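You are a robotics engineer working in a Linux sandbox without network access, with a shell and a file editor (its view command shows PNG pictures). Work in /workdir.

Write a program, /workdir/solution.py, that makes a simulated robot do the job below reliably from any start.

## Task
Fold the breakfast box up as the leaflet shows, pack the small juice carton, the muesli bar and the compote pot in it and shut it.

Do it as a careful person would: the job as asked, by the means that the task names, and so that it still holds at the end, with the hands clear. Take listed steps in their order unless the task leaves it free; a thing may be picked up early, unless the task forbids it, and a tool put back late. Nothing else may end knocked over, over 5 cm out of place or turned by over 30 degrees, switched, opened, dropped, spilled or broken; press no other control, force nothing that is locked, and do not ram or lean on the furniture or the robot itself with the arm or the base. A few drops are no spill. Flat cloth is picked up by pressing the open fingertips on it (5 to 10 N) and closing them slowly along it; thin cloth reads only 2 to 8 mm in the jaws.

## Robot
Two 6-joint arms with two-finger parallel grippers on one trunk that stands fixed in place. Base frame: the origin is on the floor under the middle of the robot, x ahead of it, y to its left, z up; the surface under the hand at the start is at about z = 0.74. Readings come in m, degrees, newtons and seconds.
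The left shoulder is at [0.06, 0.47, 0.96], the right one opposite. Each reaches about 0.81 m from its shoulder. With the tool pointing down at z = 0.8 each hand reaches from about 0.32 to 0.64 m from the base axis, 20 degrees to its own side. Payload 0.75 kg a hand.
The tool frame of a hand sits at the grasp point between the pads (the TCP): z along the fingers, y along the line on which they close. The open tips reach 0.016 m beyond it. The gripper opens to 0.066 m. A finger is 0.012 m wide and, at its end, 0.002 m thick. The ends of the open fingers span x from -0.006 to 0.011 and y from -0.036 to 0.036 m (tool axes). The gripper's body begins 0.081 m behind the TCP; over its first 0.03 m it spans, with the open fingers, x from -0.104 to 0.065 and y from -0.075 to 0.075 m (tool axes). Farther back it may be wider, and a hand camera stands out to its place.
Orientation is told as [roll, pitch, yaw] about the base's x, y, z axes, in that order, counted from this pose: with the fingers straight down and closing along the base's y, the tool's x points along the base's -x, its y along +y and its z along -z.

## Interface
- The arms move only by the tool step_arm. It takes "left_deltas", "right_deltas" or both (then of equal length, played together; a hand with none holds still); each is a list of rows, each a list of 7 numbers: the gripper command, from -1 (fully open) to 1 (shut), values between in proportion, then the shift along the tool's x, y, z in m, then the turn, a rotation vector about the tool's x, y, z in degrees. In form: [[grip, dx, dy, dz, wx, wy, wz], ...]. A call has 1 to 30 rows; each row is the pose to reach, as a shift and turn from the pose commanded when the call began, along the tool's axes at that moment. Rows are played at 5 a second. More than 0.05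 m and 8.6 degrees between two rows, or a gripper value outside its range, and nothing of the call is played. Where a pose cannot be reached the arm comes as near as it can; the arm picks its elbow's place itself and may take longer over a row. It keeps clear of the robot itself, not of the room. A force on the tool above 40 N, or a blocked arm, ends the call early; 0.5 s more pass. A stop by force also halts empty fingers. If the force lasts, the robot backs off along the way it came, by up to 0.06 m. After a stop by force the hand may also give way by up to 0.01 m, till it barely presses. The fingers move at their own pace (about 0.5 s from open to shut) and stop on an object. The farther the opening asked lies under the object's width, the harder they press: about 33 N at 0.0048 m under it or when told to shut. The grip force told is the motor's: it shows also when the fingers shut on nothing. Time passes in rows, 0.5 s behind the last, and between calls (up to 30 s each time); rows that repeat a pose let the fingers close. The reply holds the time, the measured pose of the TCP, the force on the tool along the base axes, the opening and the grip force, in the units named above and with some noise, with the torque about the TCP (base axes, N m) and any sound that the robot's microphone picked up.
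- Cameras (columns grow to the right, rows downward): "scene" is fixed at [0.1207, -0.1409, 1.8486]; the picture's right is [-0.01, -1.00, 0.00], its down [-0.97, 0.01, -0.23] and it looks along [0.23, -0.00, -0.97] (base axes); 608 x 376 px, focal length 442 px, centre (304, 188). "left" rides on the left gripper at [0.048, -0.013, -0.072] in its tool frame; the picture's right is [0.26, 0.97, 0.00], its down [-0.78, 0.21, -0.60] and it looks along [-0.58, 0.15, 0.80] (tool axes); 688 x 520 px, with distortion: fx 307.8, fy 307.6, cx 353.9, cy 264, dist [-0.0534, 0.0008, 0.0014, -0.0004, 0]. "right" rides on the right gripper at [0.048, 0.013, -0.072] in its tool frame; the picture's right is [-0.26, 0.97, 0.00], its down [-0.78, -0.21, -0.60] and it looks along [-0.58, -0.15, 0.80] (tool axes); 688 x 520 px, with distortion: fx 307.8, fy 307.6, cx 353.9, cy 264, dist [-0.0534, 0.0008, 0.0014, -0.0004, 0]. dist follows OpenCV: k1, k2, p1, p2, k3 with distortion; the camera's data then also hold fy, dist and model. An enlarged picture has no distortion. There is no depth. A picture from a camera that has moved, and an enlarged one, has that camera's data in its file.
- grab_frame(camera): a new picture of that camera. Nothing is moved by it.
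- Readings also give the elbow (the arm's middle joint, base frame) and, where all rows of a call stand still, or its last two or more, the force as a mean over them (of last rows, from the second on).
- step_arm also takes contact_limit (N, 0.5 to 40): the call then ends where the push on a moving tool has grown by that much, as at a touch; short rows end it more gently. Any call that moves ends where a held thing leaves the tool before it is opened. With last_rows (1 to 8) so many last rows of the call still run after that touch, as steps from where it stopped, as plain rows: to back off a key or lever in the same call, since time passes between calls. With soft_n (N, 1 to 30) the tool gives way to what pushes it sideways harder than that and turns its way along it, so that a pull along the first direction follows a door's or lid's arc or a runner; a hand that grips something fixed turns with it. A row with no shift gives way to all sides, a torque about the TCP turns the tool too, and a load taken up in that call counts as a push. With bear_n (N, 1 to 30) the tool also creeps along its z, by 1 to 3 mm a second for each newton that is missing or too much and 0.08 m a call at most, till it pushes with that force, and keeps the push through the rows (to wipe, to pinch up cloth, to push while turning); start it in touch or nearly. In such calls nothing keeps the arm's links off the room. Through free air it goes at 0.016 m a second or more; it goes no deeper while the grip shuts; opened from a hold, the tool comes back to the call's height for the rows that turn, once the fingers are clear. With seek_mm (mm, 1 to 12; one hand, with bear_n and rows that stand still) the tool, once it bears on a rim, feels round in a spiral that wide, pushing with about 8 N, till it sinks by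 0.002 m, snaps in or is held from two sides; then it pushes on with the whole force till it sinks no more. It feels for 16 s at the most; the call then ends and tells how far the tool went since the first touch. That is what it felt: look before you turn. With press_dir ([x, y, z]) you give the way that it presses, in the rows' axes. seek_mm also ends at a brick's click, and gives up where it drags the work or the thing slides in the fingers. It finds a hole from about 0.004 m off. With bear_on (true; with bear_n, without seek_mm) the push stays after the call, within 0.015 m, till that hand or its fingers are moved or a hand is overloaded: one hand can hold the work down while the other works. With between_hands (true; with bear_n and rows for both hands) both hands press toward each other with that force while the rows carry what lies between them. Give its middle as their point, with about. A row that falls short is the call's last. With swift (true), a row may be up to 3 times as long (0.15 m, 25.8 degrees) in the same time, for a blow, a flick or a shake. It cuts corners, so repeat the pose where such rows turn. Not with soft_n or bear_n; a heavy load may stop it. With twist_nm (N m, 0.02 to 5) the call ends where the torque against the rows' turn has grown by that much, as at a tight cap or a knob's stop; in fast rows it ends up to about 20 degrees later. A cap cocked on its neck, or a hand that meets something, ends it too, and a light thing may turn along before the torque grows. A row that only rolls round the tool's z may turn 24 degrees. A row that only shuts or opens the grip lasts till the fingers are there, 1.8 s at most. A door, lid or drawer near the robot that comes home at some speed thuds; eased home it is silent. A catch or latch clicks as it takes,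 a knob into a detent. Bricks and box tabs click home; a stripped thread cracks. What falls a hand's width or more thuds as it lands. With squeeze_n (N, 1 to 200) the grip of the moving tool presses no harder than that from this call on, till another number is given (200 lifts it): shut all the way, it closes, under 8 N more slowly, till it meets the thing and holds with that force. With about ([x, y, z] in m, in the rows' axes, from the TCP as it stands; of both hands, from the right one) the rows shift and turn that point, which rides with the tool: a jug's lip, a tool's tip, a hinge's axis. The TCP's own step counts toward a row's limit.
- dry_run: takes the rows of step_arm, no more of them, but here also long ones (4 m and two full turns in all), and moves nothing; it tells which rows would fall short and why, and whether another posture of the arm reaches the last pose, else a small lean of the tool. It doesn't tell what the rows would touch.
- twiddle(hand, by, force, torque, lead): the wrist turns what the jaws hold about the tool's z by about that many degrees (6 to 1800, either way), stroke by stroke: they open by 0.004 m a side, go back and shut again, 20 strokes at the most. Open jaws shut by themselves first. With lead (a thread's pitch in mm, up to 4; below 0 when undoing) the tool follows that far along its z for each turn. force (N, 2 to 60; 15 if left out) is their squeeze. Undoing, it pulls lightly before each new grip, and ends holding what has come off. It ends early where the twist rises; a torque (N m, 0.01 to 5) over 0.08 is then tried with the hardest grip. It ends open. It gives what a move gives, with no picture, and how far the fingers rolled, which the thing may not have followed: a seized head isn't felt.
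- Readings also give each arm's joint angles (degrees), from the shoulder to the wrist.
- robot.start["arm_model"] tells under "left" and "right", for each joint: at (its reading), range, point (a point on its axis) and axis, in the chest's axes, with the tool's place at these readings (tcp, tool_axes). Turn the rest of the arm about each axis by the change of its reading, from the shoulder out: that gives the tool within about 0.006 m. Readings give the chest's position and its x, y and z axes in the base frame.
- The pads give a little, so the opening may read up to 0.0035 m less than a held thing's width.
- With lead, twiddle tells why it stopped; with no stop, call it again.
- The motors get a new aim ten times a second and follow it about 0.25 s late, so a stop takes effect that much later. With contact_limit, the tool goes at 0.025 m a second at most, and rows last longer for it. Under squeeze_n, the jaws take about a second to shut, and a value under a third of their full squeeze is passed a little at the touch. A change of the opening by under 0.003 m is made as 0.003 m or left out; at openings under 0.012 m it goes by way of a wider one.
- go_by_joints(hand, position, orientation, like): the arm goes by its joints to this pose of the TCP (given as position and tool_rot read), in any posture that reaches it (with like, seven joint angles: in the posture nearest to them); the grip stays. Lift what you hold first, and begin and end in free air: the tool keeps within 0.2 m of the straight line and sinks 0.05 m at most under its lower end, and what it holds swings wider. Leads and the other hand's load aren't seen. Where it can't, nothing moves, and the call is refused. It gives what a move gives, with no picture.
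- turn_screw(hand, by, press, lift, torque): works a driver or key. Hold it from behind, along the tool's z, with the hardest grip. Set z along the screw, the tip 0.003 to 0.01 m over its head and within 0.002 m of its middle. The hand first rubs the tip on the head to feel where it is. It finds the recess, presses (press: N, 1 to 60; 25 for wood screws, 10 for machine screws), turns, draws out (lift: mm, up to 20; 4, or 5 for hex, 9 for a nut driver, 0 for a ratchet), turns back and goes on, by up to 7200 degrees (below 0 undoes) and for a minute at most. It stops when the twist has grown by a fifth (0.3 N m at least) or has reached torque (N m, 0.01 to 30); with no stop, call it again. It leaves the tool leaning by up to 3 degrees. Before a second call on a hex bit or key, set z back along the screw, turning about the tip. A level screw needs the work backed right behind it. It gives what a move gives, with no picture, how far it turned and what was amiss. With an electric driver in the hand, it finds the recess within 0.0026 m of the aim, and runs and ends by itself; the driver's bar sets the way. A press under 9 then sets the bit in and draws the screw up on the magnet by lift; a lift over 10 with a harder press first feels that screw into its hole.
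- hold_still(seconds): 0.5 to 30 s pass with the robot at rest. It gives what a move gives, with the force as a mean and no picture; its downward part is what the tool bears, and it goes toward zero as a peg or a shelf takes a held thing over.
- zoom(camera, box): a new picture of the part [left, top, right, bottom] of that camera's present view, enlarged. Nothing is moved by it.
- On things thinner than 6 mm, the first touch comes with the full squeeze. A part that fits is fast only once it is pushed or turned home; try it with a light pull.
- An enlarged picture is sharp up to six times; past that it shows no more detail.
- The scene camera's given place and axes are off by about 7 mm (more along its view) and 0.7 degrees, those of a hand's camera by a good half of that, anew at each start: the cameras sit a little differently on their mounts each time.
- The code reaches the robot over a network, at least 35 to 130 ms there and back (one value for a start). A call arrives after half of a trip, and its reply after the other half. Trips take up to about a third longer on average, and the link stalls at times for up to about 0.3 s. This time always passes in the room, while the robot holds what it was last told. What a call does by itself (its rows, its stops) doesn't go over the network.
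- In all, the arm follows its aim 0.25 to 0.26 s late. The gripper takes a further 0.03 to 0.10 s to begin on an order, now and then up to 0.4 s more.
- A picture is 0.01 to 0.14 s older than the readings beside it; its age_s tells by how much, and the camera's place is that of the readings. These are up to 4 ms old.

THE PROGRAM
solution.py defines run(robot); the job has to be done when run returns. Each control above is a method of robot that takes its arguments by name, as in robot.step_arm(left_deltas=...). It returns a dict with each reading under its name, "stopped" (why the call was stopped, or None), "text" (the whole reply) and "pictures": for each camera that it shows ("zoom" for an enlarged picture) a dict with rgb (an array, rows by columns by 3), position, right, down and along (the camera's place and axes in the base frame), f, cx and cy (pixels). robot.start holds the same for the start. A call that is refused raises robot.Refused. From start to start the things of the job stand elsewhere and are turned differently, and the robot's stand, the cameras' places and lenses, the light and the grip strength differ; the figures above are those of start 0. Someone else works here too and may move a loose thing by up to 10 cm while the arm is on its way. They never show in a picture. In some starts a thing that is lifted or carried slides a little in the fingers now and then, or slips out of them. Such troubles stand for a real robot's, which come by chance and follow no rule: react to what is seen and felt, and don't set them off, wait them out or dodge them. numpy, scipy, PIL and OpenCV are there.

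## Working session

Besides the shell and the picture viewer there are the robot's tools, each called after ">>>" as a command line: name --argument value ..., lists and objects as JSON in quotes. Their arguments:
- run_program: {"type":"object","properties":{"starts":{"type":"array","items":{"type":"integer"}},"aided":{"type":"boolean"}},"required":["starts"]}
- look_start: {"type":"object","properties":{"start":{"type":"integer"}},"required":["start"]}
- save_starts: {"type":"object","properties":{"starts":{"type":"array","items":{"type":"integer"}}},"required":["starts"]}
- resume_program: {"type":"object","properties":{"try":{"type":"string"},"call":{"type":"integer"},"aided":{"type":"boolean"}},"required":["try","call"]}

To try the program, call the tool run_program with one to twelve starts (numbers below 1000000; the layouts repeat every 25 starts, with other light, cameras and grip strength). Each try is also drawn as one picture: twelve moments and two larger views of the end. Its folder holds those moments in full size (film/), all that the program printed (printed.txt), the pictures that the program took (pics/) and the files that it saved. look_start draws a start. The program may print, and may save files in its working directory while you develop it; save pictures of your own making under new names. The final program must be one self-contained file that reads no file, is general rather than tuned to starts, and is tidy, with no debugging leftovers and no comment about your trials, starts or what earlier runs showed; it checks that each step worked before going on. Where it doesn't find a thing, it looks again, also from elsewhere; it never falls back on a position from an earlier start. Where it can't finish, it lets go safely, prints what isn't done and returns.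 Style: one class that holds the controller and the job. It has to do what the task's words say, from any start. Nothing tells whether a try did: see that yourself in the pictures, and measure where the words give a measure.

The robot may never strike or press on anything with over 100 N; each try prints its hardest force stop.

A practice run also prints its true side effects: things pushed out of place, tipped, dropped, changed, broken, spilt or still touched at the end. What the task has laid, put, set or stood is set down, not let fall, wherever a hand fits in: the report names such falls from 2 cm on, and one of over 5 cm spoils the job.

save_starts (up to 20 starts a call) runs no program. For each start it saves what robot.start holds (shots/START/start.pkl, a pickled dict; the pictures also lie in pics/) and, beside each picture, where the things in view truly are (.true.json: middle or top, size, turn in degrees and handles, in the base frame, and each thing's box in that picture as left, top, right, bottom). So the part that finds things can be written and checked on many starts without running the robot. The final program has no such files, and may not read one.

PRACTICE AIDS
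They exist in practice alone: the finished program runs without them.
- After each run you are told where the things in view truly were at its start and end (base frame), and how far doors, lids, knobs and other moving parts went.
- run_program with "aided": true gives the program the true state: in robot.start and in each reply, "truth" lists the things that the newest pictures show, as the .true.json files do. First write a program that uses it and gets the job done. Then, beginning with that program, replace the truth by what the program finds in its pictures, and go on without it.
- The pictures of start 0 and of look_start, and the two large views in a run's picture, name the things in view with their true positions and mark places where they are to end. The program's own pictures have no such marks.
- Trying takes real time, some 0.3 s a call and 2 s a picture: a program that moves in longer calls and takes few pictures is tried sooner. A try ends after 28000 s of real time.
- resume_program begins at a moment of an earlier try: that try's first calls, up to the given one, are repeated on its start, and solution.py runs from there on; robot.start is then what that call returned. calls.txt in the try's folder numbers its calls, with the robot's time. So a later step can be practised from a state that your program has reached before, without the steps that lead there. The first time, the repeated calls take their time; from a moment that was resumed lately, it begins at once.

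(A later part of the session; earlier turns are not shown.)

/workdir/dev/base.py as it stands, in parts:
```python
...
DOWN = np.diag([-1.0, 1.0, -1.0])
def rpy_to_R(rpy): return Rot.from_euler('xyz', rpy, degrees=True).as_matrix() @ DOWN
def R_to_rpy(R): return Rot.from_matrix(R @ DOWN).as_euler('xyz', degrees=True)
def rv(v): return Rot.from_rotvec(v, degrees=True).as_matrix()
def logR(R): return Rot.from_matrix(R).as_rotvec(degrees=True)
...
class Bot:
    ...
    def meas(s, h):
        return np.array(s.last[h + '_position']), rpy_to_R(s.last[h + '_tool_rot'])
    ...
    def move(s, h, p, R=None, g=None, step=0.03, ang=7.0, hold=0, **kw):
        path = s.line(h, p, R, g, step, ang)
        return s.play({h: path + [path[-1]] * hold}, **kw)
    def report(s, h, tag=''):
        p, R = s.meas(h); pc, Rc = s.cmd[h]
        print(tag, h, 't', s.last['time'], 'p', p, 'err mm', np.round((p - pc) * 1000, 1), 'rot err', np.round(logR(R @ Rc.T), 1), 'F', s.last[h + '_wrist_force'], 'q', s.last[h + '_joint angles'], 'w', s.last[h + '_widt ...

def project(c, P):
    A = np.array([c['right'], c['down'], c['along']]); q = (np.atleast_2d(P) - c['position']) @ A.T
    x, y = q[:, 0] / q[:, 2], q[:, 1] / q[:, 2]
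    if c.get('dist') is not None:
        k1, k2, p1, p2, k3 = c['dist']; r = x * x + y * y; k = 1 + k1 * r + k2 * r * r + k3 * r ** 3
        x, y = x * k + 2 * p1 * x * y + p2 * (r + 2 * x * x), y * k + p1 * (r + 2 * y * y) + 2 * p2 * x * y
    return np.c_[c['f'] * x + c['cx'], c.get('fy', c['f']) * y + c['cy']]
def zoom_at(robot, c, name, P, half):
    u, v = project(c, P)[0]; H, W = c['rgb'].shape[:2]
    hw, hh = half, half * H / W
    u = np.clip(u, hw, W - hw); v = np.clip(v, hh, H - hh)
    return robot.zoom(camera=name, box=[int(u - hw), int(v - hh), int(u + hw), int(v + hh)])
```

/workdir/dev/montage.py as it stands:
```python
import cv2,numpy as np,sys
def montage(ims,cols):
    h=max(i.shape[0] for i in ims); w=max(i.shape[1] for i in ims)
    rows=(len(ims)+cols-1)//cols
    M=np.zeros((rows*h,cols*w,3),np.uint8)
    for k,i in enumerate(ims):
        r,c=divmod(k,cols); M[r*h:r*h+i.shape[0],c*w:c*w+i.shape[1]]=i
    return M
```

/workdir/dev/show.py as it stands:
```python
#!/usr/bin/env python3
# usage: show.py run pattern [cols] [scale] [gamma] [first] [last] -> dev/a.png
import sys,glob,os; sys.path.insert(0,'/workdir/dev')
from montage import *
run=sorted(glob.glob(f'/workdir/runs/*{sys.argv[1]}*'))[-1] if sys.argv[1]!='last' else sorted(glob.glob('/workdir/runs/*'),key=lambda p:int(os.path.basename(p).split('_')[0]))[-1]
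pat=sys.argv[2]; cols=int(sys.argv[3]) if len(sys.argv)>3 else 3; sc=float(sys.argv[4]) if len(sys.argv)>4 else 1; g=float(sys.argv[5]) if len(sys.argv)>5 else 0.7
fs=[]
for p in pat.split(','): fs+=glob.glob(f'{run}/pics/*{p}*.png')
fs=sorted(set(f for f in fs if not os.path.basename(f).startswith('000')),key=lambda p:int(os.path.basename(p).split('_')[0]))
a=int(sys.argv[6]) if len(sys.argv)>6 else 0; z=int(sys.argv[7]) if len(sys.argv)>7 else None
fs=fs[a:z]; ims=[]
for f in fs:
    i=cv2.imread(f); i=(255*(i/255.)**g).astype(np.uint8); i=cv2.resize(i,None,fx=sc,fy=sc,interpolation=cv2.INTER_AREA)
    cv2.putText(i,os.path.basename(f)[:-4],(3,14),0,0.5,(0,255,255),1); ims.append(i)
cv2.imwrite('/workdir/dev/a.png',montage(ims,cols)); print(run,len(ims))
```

```bash
cd /workdir; cat > dev/rect0.py <<'E'
import sys,pickle,glob; sys.path.insert(0,'dev')
from base import *; from montage import *
log=pickle.load(open(sorted(glob.glob('runs/007*/log.pkl'))[-1],'rb'))
def rect(par,res=0.0003):
    X=np.arange(-0.24,0.24,res); Y=np.arange(0.30,-0.13,-res)
    S,T=np.meshgrid(X,Y); y=np.radians(par[2]); k=par[3]
    P=np.stack([par[0]+k*(S*np.cos(y)-T*np.sin(y)),par[1]+k*(S*np.sin(y)+T*np.cos(y)),S*0+0.7418],-1)
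    acc=np.zeros(S.shape+(3,)); w=np.zeros(S.shape)
    for z in log[1:]:
        uv=project(z,P.reshape(-1,3)).reshape(S.shape+(2,)).astype(np.float32)
        i=cv2.remap(z['rgb'][:,:,::-1].copy(),uv[...,0]-.5,uv[...,1]-.5,cv2.INTER_LINEAR)
        m=(uv[...,0]>2)&(uv[...,0]<605)&(uv[...,1]>2)&(uv[...,1]<373)
        acc+=i*m[...,None]; w+=m
    return X,Y,(acc/np.maximum(w,1)[...,None])
if __name__=='__main__':
    X,Y,i=rect([0.292,-0.204,-116,1]); i=np.clip(i*1.4,0,255).astype(np.uint8)
    for j,v in enumerate(X*1000):
        if abs(v-round(v/20)*20)<0.151: i[:,j]=i[:,j]*0.8+np.array([0,50,0]); cv2.putText(i,str(int(round(v))),(j-10,10),0,0.4,(0,255,255))
    for j,v in enumerate(Y*1000):
        if abs(v-round(v/20)*20)<0.151: i[j]=i[j]*0.8+np.array([0,50,0]); cv2.putText(i,str(int(round(v))),(0,j),0,0.4,(0,255,255))
    cv2.imwrite('dev/a.png',i)
E
python3 dev/rect0.py
```

```text
(no output)
```

View /workdir/dev/a.png

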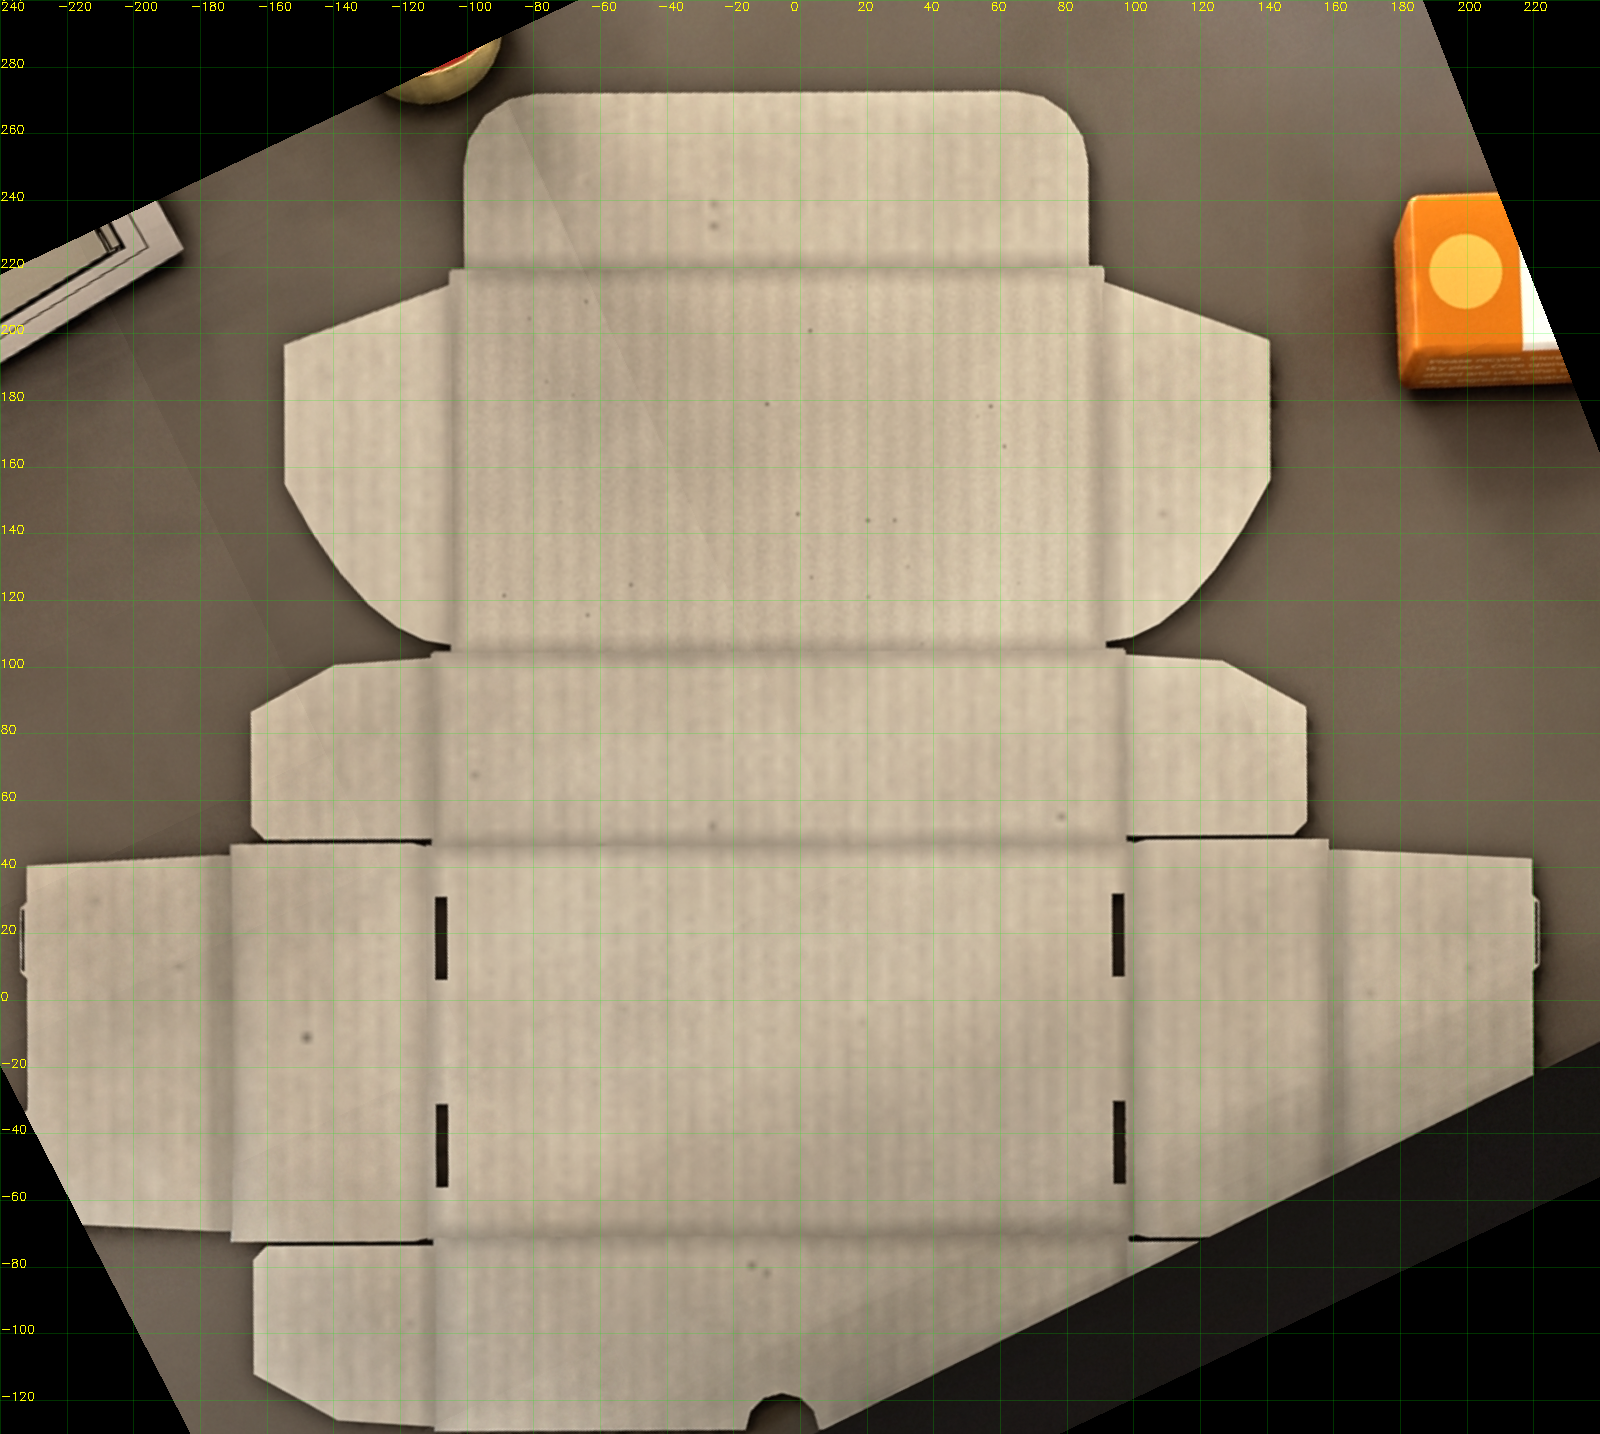

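```bash
cd /workdir
cat >> dev/base.py <<'E'

L1, L2, L3 = 0.3059, 0.300, 0.1998
SIDE = {'left': -1.0, 'right': 1.0}
CT = np.array([[0, 0, 1.0], [0, 1, 0], [-1, 0, 0]])
QLIM = np.array([[-175, 175], [-104, 70], [2, 178], [-175, 175], [-105, 126], [-175, 175.]])
def Rx(a): a = np.radians(a); c, s = np.cos(a), np.sin(a); return np.array([[1, 0, 0], [0, c, -s], [0, s, c]])
def Ry(a): a = np.radians(a); c, s = np.cos(a), np.sin(a); return np.array([[c, 0, s], [0, 1, 0], [-s, 0, c]])
def Rz(a): a = np.radians(a); c, s = np.cos(a), np.sin(a); return np.array([[c, -s, 0], [s, c, 0], [0, 0, 1]])
def shoulder(h): return np.array([0.06, -0.47 * SIDE[h], 0.96])
def fk(h, q, full=False):
    s = SIDE[h]; A = Rz(s * q[0])
    e = shoulder(h) + A @ Ry(q[1] + 11.31) @ [0, 0, L1]
    B = A @ Ry(q[1] + q[2] - 90); w = e + B[:, 0] * L2
    R = B @ Rx(s * q[3]) @ Ry(q[4]) @ Rx(s * q[5]) @ CT
    return (w + R[:, 2] * L3, R, e, w) if full else (w + R[:, 2] * L3, R)
def ik(h, p, R, near=None):
    s = SIDE[h]; w = p - R[:, 2] * L3 - shoulder(h)
    phi = np.degrees(np.arctan2(w[1], w[0])); r = np.hypot(w[0], w[1]); d = np.hypot(r, w[2])
    if d > L1 + L2 - 1e-4 or d < 0.05: return None
    up = np.degrees(np.arctan2(w[2], r))
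    a1 = np.degrees(np.arccos((L1 ** 2 + d * d - L2 ** 2) / (2 * L1 * d))); a2 = np.degrees(np.arccos((L2 ** 2 + d * d - L1 ** 2) / (2 * L2 * d)))
    q2 = 90 - up - a1 - 11.31; b = a2 - up
    M = (Rz(phi) @ Ry(b)).T @ R @ CT.T
    q5 = np.degrees(np.arccos(np.clip(M[0, 0], -1, 1))); q4 = np.degrees(np.arctan2(M[1, 0], -M[2, 0])); q6 = np.degrees(np.arctan2(M[0, 1], M[0, 2]))
    wrap = lambda a: (a + 180) % 360 - 180
    sols = [np.array([s * phi, q2, b - q2 + 90, s * wrap(q4 + k), g * q5, s * wrap(q6 + k)]) for k, g in ((0, 1), (180, -1))]
    if near is None: return sols[0]
    return min(sols, key=lambda q: np.abs(q - near).sum())
def q6(a): return np.array([a[0], a[1], a[3], a[4], a[5], a[6]])
def frame(z, y):
    z = np.array(z, float); z /= np.linalg.norm(z); y = np.array(y, float); y -= z * (y @ z); y /= np.linalg.norm(y)
    return np.c_[np.cross(y, z), y, z]
def angles(r):
    return {t['name'][14:].replace('left ', 'L').replace('right ', 'R'): round(t['now']) for t in r.get('truth', []) if 'now' in t and abs(t['now']) > 0.5}
def thing(r, name):
    return next((t for t in r['truth'] if t['name'] == name), None)
E
python3 - <<'E'
import sys,pickle; sys.path.insert(0,'/workdir/dev')
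from base import *
for s in (0,3,10):
    st=pickle.load(open(f'/workdir/shots/{s}/start.pkl','rb'))
    for h in ('left','right'):
        q=q6(st['arm_model'][h]['at']); p,R=fk(h,q)
        print(p-st[h+'_position'],R_to_rpy(R)-st[h+'_tool_rot'], ik(h,p,R)-q)
E
cat > solution.py <<'E'
import sys,os,pickle; sys.path.insert(0,'/workdir/dev')
from base import *
def run(robot):
    b=Bot(robot)
    t=thing(robot.start,'breakfast box'); C=np.array(t['centre']); C[2]=0.74; B=Rz(t['yaw'])
    W=lambda x,y,z: C+B@np.array([x,y,z])/1000
    def look(tag,P=W(170,0,20),half=70):
        c=robot.grab_frame(camera='scene')['pictures']['scene']
        r=zoom_at(robot,c,'scene',P,half); r=robot.grab_frame(camera='right'); tb=thing(r,'breakfast box')
        print(tag,angles(r),tb and (tb['centre'],tb['yaw'],tb['tilt']))
    # left holds the floor
    RL=frame(B@[0.4,0,-1],B@[-1,0,0])
    b.move('left',W(-20,0,80),RL,g=1); 
    b.move('left',W(-20,0,0),contact_limit=6); b.report('left','touch'); print(b.last['text'][-300:])
    a=np.radians(35)
    RR=frame(B@[-np.cos(a),0,-np.sin(a)],[0,0,1])
    tip=np.array([0.003,-0.033,0.016])
    print(ik('right',W(250,0,40)-RR@tip,RR))
    b.move('right',W(250,0,150)-RR@tip,RR); b.report('right')
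    b.move('right',W(250,0,25)-RR@tip,RR); b.report('right')
    b.move('right',W(250,0,-20)-RR@tip,RR,contact_limit=3); b.report('right','touch'); print(b.last['text'][-300:])
    p,R=b.meas('right'); z=(p+R@tip)[2]; print('tip z',z)
    look('down')
    zz=(z-0.74)*1000-4
    for x in (235,225,215,200):
        b.move('right',W(x,0,zz)-RR@tip,RR,step=0.004); b.report('right',x); look(x)
E
```

```text
[ 0.0001 -0.     -0.0004] [-0.0282  0.0479 -0.0063] [ 0. -0.  0.  0. -0.  0.]
[ 0.0006  0.0003 -0.0002] [-0.0441  0.0093  0.0436] [ 0.  0.  0.  0. -0. -0.]
[ 0.     -0.     -0.0004] [ 0.0101  0.0789 -0.0169] [ 0. -0. -0.  0.  0.  0.]
[ 0.0007  0.     -0.    ] [-0.0452  0.0845  0.0328] [-0.  0. -0. -0.  0. -0.]
[ 0.0003 -0.0002 -0.0002] [-0.0183  0.0509  0.0033] [ 0.  0. -0. -0.  0. -0.]
[ 0.0005 -0.0001  0.    ] [0.0337 0.037  0.0578] [ 0. -0.  0. -0. -0.  0.]
```

>>> run_program --starts '[14]' --aided true

```text
start 14: the program ran to its end; ended at 22 s after 24 calls; force stops 4, the hardest at 47 N; side effects: takeaway is still touched; picture: runs/008_start14/film.png
truly, at the start (base frame, m): breakfast box middle [0.292, 0.058, 0.741], turned -88.0 degrees; small juice carton middle [0.486, -0.257, 0.756], turned 114.0 degrees; breakfast box inside top [0.296, 0.058, 0.742], turned -88.0 degrees; muesli bar middle [0.459, 0.269, 0.749], turned 77.0 degrees; compote pot middle [0.666, -0.156, 0.757], turned 39.0 degrees; breakfast box right outer wall middle [0.297, -0.077, 0.741], turned to 0.0 degrees (shut 90.0, open 0.0); breakfast box right wall top middle [0.298, -0.108, 0.741], turned to 0.0 degrees (shut 90.0, open 0.0); breakfast box left outer wall middle [0.288, 0.193, 0.741], turned to 0.0 degrees (shut 90.0, open 0.0); breakfast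 box right inner wall middle [0.299, -0.139, 0.741], turned to 0.0 degrees (shut 90.0, open 0.0); breakfast box right front ear middle [0.211, -0.074, 0.741], turned to -0.0 degrees (shut 90.0, open 0.0); breakfast box left back ear middle [0.374, 0.19, 0.741], turned to 0.0 degrees (shut 90.0, open 0.0); breakfast box left wall top middle [0.287, 0.224, 0.741], turned to 0.0 degrees (shut 90.0, open 0.0); breakfast box left inner wall middle [0.286, 0.255, 0.741], turned to 0.0 degrees (shut 90.0, open 0.0); breakfast box right back ear middle [0.383, -0.069, 0.741], turned to 0.0 degrees (shut 90.0, open 0.0); breakfast box left front ear middle [0.202, 0.184, 0.741], turned to -0.0 degrees (shut 90.0, open 0.0); breakfast box back wall middle [0.38, 0.061, 0.741], turned to -0.0 degrees (shut 90.0, open 0.0)
truly, at the end (base frame, m): breakfast box middle [0.293, 0.057, 0.741], turned -88.0 degrees; small juice carton middle [0.486, -0.257, 0.756], turned 114.0 degrees; breakfast box inside top [0.297, 0.058, 0.742], turned -88.0 degrees; muesli bar middle [0.459, 0.269, 0.749], turned 77.0 degrees; compote pot middle [0.666, -0.156, 0.757], turned 39.0 degrees; breakfast box right inner wall middle [0.299, -0.14, 0.741], turned to 0.0 degrees (shut 90.0, open 0.0); breakfast box right wall top middle [0.298, -0.109, 0.741], turned to 0.0 degrees (shut 90.0, open 0.0); breakfast box back wall middle [0.38, 0.06, 0.741], turned to -0.0 degrees (shut 90.0, open 0.0); breakfast box front wall middle [0.205, 0.055, 0.741], turned to 0.0 degrees (shut 90.0, open 0.0); breakfast box right outer wall middle [0.297, -0.077, 0.741], turned to 0.0 degrees (shut 90.0, open 0.0); breakfast box left outer wall middle [0.288, 0.192, 0.741], turned to 0.0 degrees (shut 90.0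, open 0.0); breakfast box right back ear middle [0.383, -0.069, 0.741], turned to 0.0 degrees (shut 90.0, open 0.0); breakfast box left back ear middle [0.374, 0.189, 0.741], turned to 0.0 degrees (shut 90.0, open 0.0); breakfast box left front ear middle [0.202, 0.184, 0.741], turned to 0.0 degrees (shut 90.0, open 0.0); breakfast box left wall top middle [0.287, 0.224, 0.741], turned to -0.0 degrees (shut 90.0, open 0.0); breakfast box right front ear middle [0.211, -0.075, 0.741], turned to 0.0 degrees (shut 90.0, open 0.0)
truly, parts that move: breakfast box right outer wall turns from 90 (shut) to 0 (open) degrees: 0 at the start, 0 to 0 on the way, 0 at the end; breakfast box right wall top turns from 90 (shut) to 0 (open) degrees: 0 at the start, 0 to 0 on the way, 0 at the end; breakfast box left outer wall turns from 90 (shut) to 0 (open) degrees: 0 at the start, 0 to 0 on the way, 0 at the end; breakfast box right inner wall turns from 90 (shut) to 0 (open) degrees: 0 at the start, 0 to 0 on the way, 0 at the end; breakfast box right front ear turns from 90 (shut) to 0 (open) degrees: -0 at the start, -0 to -0 on the way, 0 at the end; breakfast box left back ear turns from 90 (shut) to 0 (open) degrees: 0 at the start, 0 to 0 on the way, 0 at the end; breakfast box left wall top turns from 90 (shut) to 0 (open) degrees: 0 at the start, 0 to 0 on the way, -0 at the end; breakfast box left inner wall turns from 90 (shut) to 0 (open) degrees: 0 at the start, 0 to 0 on the way, -0 at the end
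5.3   ]
 right t 8.6 p [ 0.3046 -0.1843  0.931 ] err mm [1.1 1.6 4.8] rot err [ 0.2 -0.4  0. ] F [-0.1, 0.8, 3.3] q [26.0, 1.4, 0.0, 133.9, 77.7, 50.0, -33.6] w 0.0659
 right t 10.2 p [ 0.3028 -0.1858  0.8035] err mm [-0.7  0.1  2.3] rot err [ 0.1  0.1 -0.1] F [-4.0, -2.2, 5.0] q [25.8, 26.0, 0.0, 136.3, 100.6, 49.7, -68.4] w 0.0659
STOPPED stopped in row 2 (right hand): the force on the tool changed by as much as was asked; the commanded pose now lies on the row's line, as far along as the tool got
touch right t 12.3 p [ 0.3028 -0.1869  0.7783] err mm [0. 0. 0.] rot err [0. 0. 0.] F [-0.9, -2.4, 0.6] q [25.5, 31.8, 0.0, 135.3, 104.3, 51.4, -74.0] w 0.0654
ool's z of: [250.0, -100.0]
chest position: [-0.0001, -0.0, 0.9601]
chest axes: [[1.0, 0.0, 0.0001], [0.0, 1.0, 0.0], [-0.0001, 0.0, 1.0]]
stopped in row 2 (right hand): the force on the tool changed by as much as was asked; the commanded pose now lies on the row's line, as far along as the tool got
tip z 0.7420711402139096
down {} ([0.292, 0.057, 0.741], -88.0, 0)
STOPPED stopped in row 5 (right hand): the force on the tool passed its limit at 42 N (the readings are from after the stop); the commanded pose is now the measured one
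235 right t 14.4 p [ 0.3059 -0.1844  0.7784] err mm [0. 0. 0.] rot err [0. 0. 0.] F [-0.3, 0.2, 0.9] q [25.9, 31.7, 0.0, 134.9, 104.9, 50.8, -71.7] w 0.0658
235 {} ([0.292, 0.057, 0.741], -88.0, 0)
STOPPED stopped in row 7 (right hand): the force on the tool passed its limit at 42 N (the readings are from after the stop); the commanded pose is now the measured one
225 right t 16.6 p [ 0.3082 -0.1819  0.7785] err mm [0. 0. 0.] rot err [0. 0. 0.] F [-0.6, 2.2, 1.0] q [26.4, 31.7, 0.0, 134.7, 106.1, 50.3, -71.5] w 0.0658
225 {} ([0.293, 0.057, 0.741], -88.0, 0)
STOPPED stopped in row 8 (right hand): the force on the tool passed its limit at 47 N (the readings are from after the stop); the commanded pose is now the measured one
215 right t 19.3 p [ 0.3152 -0.1707  0.7786] err mm [0. 0. 0.] rot err [0. 0. 0.] F [2.2, 2.2, -0.2] q [28.2, 32.1, 0.0, 133.1, 108.4, 49.1, -71.2] w 0.0658
215 {} ([0.293, 0.057, 0.741], -88.0, 0)
STOPPED stopped in row 9 (right hand): the force on the tool passed its limit at 42 N (the readings are from after the stop); the commanded pose is now the measured one
200 right t 21.9 p [ 0.3183 -0.1663  0.7785] err mm [0. 0. 0.] rot err [0. 0. 0.] F [2.3, 2.6, 0.5] q [28.8, 32.2, 0.0, 132.3, 109.1, 48.6, -70.2] w 0.0658
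200 {} ([0.293, 0.057, 0.741], -88.0, 0)
```

```bash
cd /workdir; head -12 runs/008*/printed.txt | cut -c1-220; dev/show.py last zoom,right 2 1 0.6 0 4
```

```text
STOPPED stopped in row 3 (left hand): the force on the tool changed by as much as was asked; the commanded pose now lies on the row's line, as far along as the tool got
touch left t 6.3 p [0.2951 0.0732 0.7538] err mm [0. 0. 0.] rot err [0. 0. 0.] F [4.9, -4.9, -1.2] q [54.3, 33.3, 0.0, 109.7, 34.3, 21.3, 26.0] w 0.0
 about the tool's z of: [200.0, -150.0]
chest position: [0.0, -0.0, 0.9601]
chest axes: [[1.0, 0.0, 0.0], [0.0, 1.0, 0.0], [0.0, 0.0, 1.0]]
stopped in row 3 (left hand): the force on the tool changed by as much as was asked; the commanded pose now lies on the row's line, as far along as the tool got
[ 25.8046  23.1333 136.6192  98.4765  49.2655 -65.3   ]
 right t 8.6 p [ 0.3046 -0.1843  0.931 ] err mm [1.1 1.6 4.8] rot err [ 0.2 -0.4  0. ] F [-0.1, 0.8, 3.3] q [26.0, 1.4, 0.0, 133.9, 77.7, 50.0, -33.6] w 0.0659
 right t 10.2 p [ 0.3028 -0.1858  0.8035] err mm [-0.7  0.1  2.3] rot err [ 0.1  0.1 -0.1] F [-4.0, -2.2, 5.0] q [25.8, 26.0, 0.0, 136.3, 100.6, 49.7, -68.4] w 0.0659
STOPPED stopped in row 2 (right hand): the force on the tool changed by as much as was asked; the commanded pose now lies on the row's line, as far along as the tool got
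touch right t 12.3 p [ 0.3028 -0.1869  0.7783] err mm [0. 0. 0.] rot err [0. 0. 0.] F [-0.9, -2.4, 0.6] q [25.5, 31.8, 0.0, 135.3, 104.3, 51.4, -74.0] w 0.0654
ool's z of: [250.0, -100.0]
/workdir/runs/008_start14 4
```

View /workdir/dev/a.png

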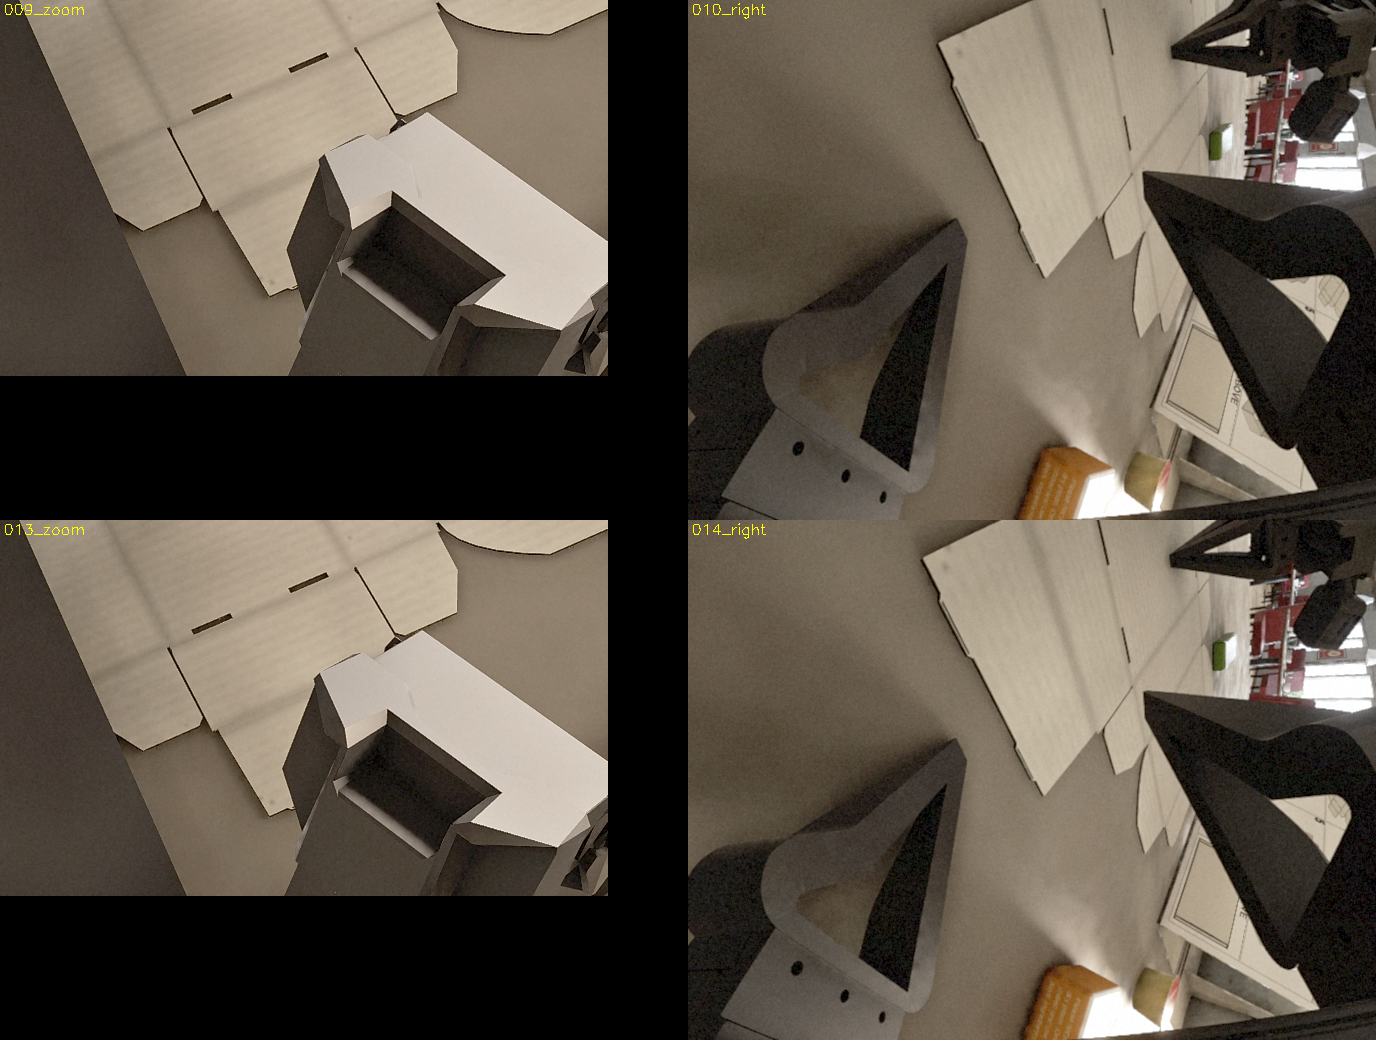

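```bash
cd /workdir; cat > dev/vis.py <<'E'
import cv2
from base import *
from scipy.ndimage import gaussian_filter1d

T = 0.0016
def _mirror(poly): return [(-x, y) for x, y in poly[::-1]]
def _panels():
    ear = [(103.5, 61), (154.5, 61.3), (158.3, 65), (158.3, 99.5), (133, 113.5), (103.5, 115.5)]
    wing = [(98, 119.3), (106, 120.5), (114, 124.5), (122.5, 131), (131, 140.5), (139, 152.5), (147.5, 167.5), (147.5, 209.3), (98, 227)]
    tuck = [(93.6, 231.1), (93.6, 262), (91.9, 270.6), (87.2, 277.8), (80, 282.5), (71.6, 284.2)]
    rect = lambda a, b, c, d: [(a, c), (b, c), (b, d), (a, d)]
    P = {'floor': (None, None, None, rect(-105.7, 105.7, -58.5, 58.5)),
         'front': ('floor', (0, -58.5), (-1, 0), rect(-104, 104, -117.3, -58.5)),
         'back': ('floor', (0, 58.5), (1, 0), rect(-104, 104, 58.5, 116.5)),
         'lid': ('back', (0, 116.5), (1, 0), rect(-98, 98, 116.5, 231.1)),
         'tuck': ('lid', (0, 231.1), (1, 0), tuck + _mirror(tuck))}
    for s, k in ((1, 'R'), (-1, 'L')):
        m = (lambda p: p) if s > 0 else _mirror
        P[k + 'fear'] = ('front', (s * 103.5, 0), (0, -s), m([(x, -y) for x, y in ear[::-1]]))
        P[k + 'bear'] = ('back', (s * 103.5, 0), (0, -s), m(ear))
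        P[k + 'wing'] = ('lid', (s * 98, 0), (0, -s), m(wing))
        P[k + 'out'] = ('floor', (s * 105.7, 0), (0, -s), m(rect(105.7, 163.7, -59.7, 59.7)))
        P[k + 'top'] = (k + 'out', (s * 163.7, 0), (0, -s), m(rect(163.7, 168.6, -56.8, 56.8)))
        P[k + 'in'] = (k + 'top', (s * 168.6, 0), (0, -s), m([(168.6, -56.6), (226, -54.2), (226, 54.2), (168.6, 56.6)]))
    return {n: (p, None if h is None else np.r_[h, 0] / 1000, None if a is None else np.r_[a, 0.0], np.c_[poly, np.zeros(len(poly))] / 1000) for n, (p, h, a, poly) in P.items()}
PANELS = _panels()
NAMES = list(PANELS)
def panel_frames(ang):
    """Mid-plane frames (R, t) of the panels in the box frame."""
    F = {'floor': (np.eye(3), np.array([0, 0, T / 2]))}
    for n in NAMES[1:]:
        par, h, a, _ = PANELS[n]; Rp, tp = F[par]
        R = Rx(ang.get(n, 0) * a[0]) if a[0] else Ry(ang.get(n, 0) * a[1])
        F[n] = (Rp @ R, tp + Rp @ (h - R @ h))
    return F

def flat_edges(step=0.005):
    """Points on the flat blank's top outline and slots, with normals from light to dark."""
    right = [(11, -117.3), (103.5, -117.3), None, (104.5, -115.5), (133, -113.5), (158.3, -99.5), (158.3, -65), None,
             (168.6, -56.6), (226, -54.2), (226, -44), None, (226, -18), (226, 18), None, (226, 44), (226, 54.2), (168.6, 56.6), None,
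             (158.3, 65), (158.3, 99.5), (133, 113.5), (112, 115), None,
             (106, 120.5), (114, 124.5), (122.5, 131), (131, 140.5), (139, 152.5), (147.5, 167.5), (147.5, 209.3), (98, 227), None,
             (93.6, 232), (93.6, 262), (91.9, 270.6), (87.2, 277.8), (80, 282.5), (71.6, 284.2), (0, 284.2), None]
    for a, b in ((18.8, 43.3), (-43.3, -18.8)):
        right += [(100, a), (100, b), (103.7, b), (103.7, a), (100, a), None]
    right += [(108, -61), (154, -61.3), None, (163, -59.7), (112, -59.7), None, (112, 59.7), (163, 59.7), None, (154, 61.3), (108, 61), None][:0]
    P, N = [], []
    for a, b in zip(right[:-1], right[1:]):
        if a is None or b is None: continue
        a, b = np.array(a) / 1000, np.array(b) / 1000; L = np.linalg.norm(b - a); n = max(1, int(round(L / step))); d = (b - a) / L
        for k in range(n):
            p = a + (b - a) * (k + 0.5) / n
            for s in (1, -1):
                P.append([s * p[0], p[1], T]); N.append([s * d[1], -d[0], 0])
    return np.array(P), np.array(N)
FLAT_P, FLAT_N = flat_edges()

class View:
    def __init__(s, pic):
        s.pic = pic; s.pos = np.array(pic['position'], float)
        U, _, V = np.linalg.svd(np.array([pic['right'], pic['down'], pic['along']], float).T); s.R = U @ V
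        s.rgb = pic['rgb']; s.H, s.W = s.rgb.shape[:2]
        s.gray = np.log(cv2.GaussianBlur(s.rgb.astype(np.float32).mean(2), (0, 0), 0.7) + 8)
    def pix(s, q):
        c = s.pic; z = np.maximum(q[..., 2], 1e-3); x, y = q[..., 0] / z, q[..., 1] / z
        if c.get('dist') is not None:
            k1, k2, p1, p2, k3 = c['dist']; r = np.minimum(x * x + y * y, 4); k = 1 + k1 * r + k2 * r * r + k3 * r ** 3
            x, y = x * k + 2 * p1 * x * y + p2 * (r + 2 * x * x), y * k + p1 * (r + 2 * y * y) + 2 * p2 * x * y
        return np.stack([c['f'] * x + c['cx'] - 0.5, c.get('fy', c['f']) * y + c['cy'] - 0.5], -1)
    def inside(s, uv, m=3): return (uv[..., 0] > m) & (uv[..., 0] < s.W - 1 - m) & (uv[..., 1] > m) & (uv[..., 1] < s.H - 1 - m)
    def sample(s, uv, img=None):
        uv = uv.astype(np.float32)
        return cv2.remap(s.gray if img is None else img, uv[..., 0], uv[..., 1], cv2.INTER_LINEAR, borderMode=cv2.BORDER_REPLICATE)

def finger_hulls(width):
    """Convex pieces of the fingers in the tool frame."""
    out = []
    for s in (1, -1):
        rings = [(0.016, -0.003, 0.0085, 0.001), (-0.038, -0.029, 0.0175, 0.024), (-0.05, -0.035, 0.029, 0.025), (-0.076, -0.028, 0.024, 0.025)]
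        for a, b in ((0, 1), (1, 3)):
            out.append(np.array([[x, s * (width / 2 + y), z] for z, x0, x1, th in rings[a:b + 1] for x in (x0, x1) for y in (0, th)]))
    return out
def finger_mask(v, Rc, pc, width, grow=7):
    """Rc, pc: camera in the tool frame."""
    m = np.zeros((v.H, v.W), np.uint8)
    for hull in finger_hulls(width):
        t = np.linspace(0, 1, 6)[:, None, None, None]
        q = ((hull[:, None] * t + hull[None] * (1 - t)).reshape(-1, 3) - pc) @ Rc
        q = q[q[:, 2] > 0.01]
        if len(q) > 2: cv2.fillConvexPoly(m, cv2.convexHull(np.clip(v.pix(q), -3000, 3000).astype(np.int32)), 1)
    return cv2.dilate(m, np.ones((2 * grow + 1, 2 * grow + 1), np.uint8))

def fit_flat(v, Rb, tb, mask=None, radii=(40, 24, 12, 6, 3, 3), prior=(0.03, 0.1)):
    """Refines the box pose (Rb, tb) in the camera frame."""
    R0, t0 = Rb.copy(), tb.copy()
    for rad in radii:
        q = FLAT_P @ Rb.T + tb; uv = v.pix(q)
        tang = v.pix(q + 1e-4 * np.cross([0, 0, 1], FLAT_N) @ Rb.T) - uv; out = v.pix(q + 1e-4 * FLAT_N @ Rb.T) - uv
        n = np.c_[tang[:, 1], -tang[:, 0]]; n /= np.linalg.norm(n, axis=1, keepdims=True) + 1e-12; n *= np.sign((n * out).sum(1))[:, None]
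        ok = (q[:, 2] > 0.02) & v.inside(uv)
        if ok.sum() < 12: return None
        q, uv, n = q[ok], uv[ok], n[ok]
        k = np.arange(-rad - 1, rad + 1.01, 0.5); S = uv[:, None] + k[None, :, None] * n[:, None]
        t = np.c_[-n[:, 1], n[:, 0]][:, None]
        prof = np.exp((v.sample(S) + v.sample(S + t) + v.sample(S - t)) / 3)
        g = -np.gradient(prof, axis=1) * 2 / np.median(prof.max(1))
        bad = ~v.inside(S, 1)
        if mask is not None: bad |= v.sample(S, mask) > 0
        g[bad] = 0
        sc = np.minimum(g, 0.06 + 0.1 * g) * np.exp(-0.5 * (k / rad) ** 2); sc[:, [0, -1]] = -1
        sc[:, 1:-1][(g[:, 1:-1] < g[:, :-2]) | (g[:, 1:-1] < g[:, 2:])] = -1
        j = np.clip(sc.argmax(1), 1, len(k) - 2); i = np.arange(len(j))
        a, b, c = g[i, j - 1], g[i, j], g[i, j + 1]
        d = k[j] + 0.25 * np.clip((a - c) / np.minimum(a - 2 * b + c, -1e-9), -1, 1)
        good = (sc[i, j] > 0.015) & ~bad[i, len(k) // 2]; seen = (~bad[i, len(k) // 2]).sum()
        if good.sum() < 12: return None
        q, uv, n, d = q[good], uv[good], n[good], d[good]
        c0 = q.mean(0); J = []
        for e in np.eye(3): J.append(((v.pix(q + 1e-5 * e) - uv) * n).sum(1) / 1e-5)
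        for e in np.eye(3): J.append(((v.pix(q + 1e-5 * np.cross(e, q - c0)) - uv) * n).sum(1) / 1e-5)
        J = np.array(J).T; x = np.zeros(6)
        Pi = np.diag([1 / prior[0] ** 2] * 3 + [1 / prior[1] ** 2] * 3)
        x0 = np.r_[(R0 @ Rb.T @ (c0 - tb) + t0) - c0, np.radians(logR(R0 @ Rb.T))]
        for sg in np.geomspace(rad, max(rad / 8, 0.5), 8):
            w = 1 / (1 + ((d - J @ x) / sg) ** 2) ** 2 / sg ** 2 / 4
            H = J.T @ (J * w[:, None]); x = np.linalg.solve(H + Pi, J.T @ (w * d) + Pi @ x0)
        dR = rv(np.degrees(x[3:])); Rb = dR @ Rb; tb = dR @ (tb - c0) + c0 + x[:3]
    r = d - J @ x
    return dict(R=Rb, t=tb, n=int((np.abs(r) < 1.2).sum()), seen=int(seen), rms=float(np.sqrt(np.mean(r[np.abs(r) < 1.2] ** 2))), H=H, c0=c0, uv=uv + n * d[:, None], r=r)
def draw_flat(v, f, mask=None):
    im = (255 * (v.rgb[:, :, ::-1] / 255.) ** 0.6).astype(np.uint8).copy()
    if mask is not None: im[mask > 0, 0] = 160
    if f:
        q = FLAT_P @ f['R'].T + f['t']
        for u in v.pix(q[q[:, 2] > 0.02]): cv2.circle(im, tuple(np.clip(u, -99, 999).round().astype(int)), 1, (0, 0, 255), -1)
        for u in f['uv'][np.abs(f['r']) < 1.2]: cv2.circle(im, tuple(u.round().astype(int)), 1, (0, 255, 0), -1)
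        cv2.putText(im, f"{f['n']}/{f['seen']} {f['rms']:.2f}", (5, 20), 0, 0.6, (0, 255, 255), 2)
    return im
E
cat > solution.py <<'E'
import sys,os,pickle; sys.path.insert(0,'/workdir/dev')
from base import *
def run(robot):
    b=Bot(robot)
    t=thing(robot.start,'breakfast box'); C=np.array(t['centre']); C[2]=0.74; B=Rz(t['yaw'])
    rng=np.random.default_rng(1); log=[]
    park={'left':[0.33,0.36,0.98],'right':[0.33,-0.42,0.98]}
    for h in park: b.move(h,park[h],rpy_to_R([0,0,0]))
    for h in ('right','left'):
        s=SIDE[h]; n=0
        while n<28:
            p=np.array([rng.uniform(0.30,0.44),C[1]-s*rng.uniform(-0.03,0.2),rng.uniform(0.82,0.92)])
            R=Rx(s*rng.uniform(-5,50))@Ry(rng.uniform(-25,15))@Rz(s*rng.uniform(-40,100))@DOWN
            q=ik(h,p,R)
            if q is None or q[4]<20 or abs(q[5])>140 or abs(q[3])>110 or q[1]>62: continue
            pts=np.array([[x,y,z] for x,y,z in [(-.104,0,-.09),(-.104,0,-.13),(.06,0,-.08),(0,.075,-.08),(0,-.075,-.08),(0,0,-.22)]])@R.T+p
            if pts[:,0].min()<0.23 or pts[:,0].max()>0.54 or pts[:,2].min()<0.81: continue
            n+=1
            q0=ik(h,*b.cmd[h])
            b.move(h,p,R,hold=1)
            if n==28: pass
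            r=robot.grab_frame(camera=h)
            log.append((h,q0,q,{k:v for k,v in b.last.items() if k not in('truth','text')},r['pictures'][h],t))
        b.move(h,park[h],rpy_to_R([0,0,0]))
    pickle.dump(log,open('log.pkl','wb'))
E
```

```text
(no output)
```

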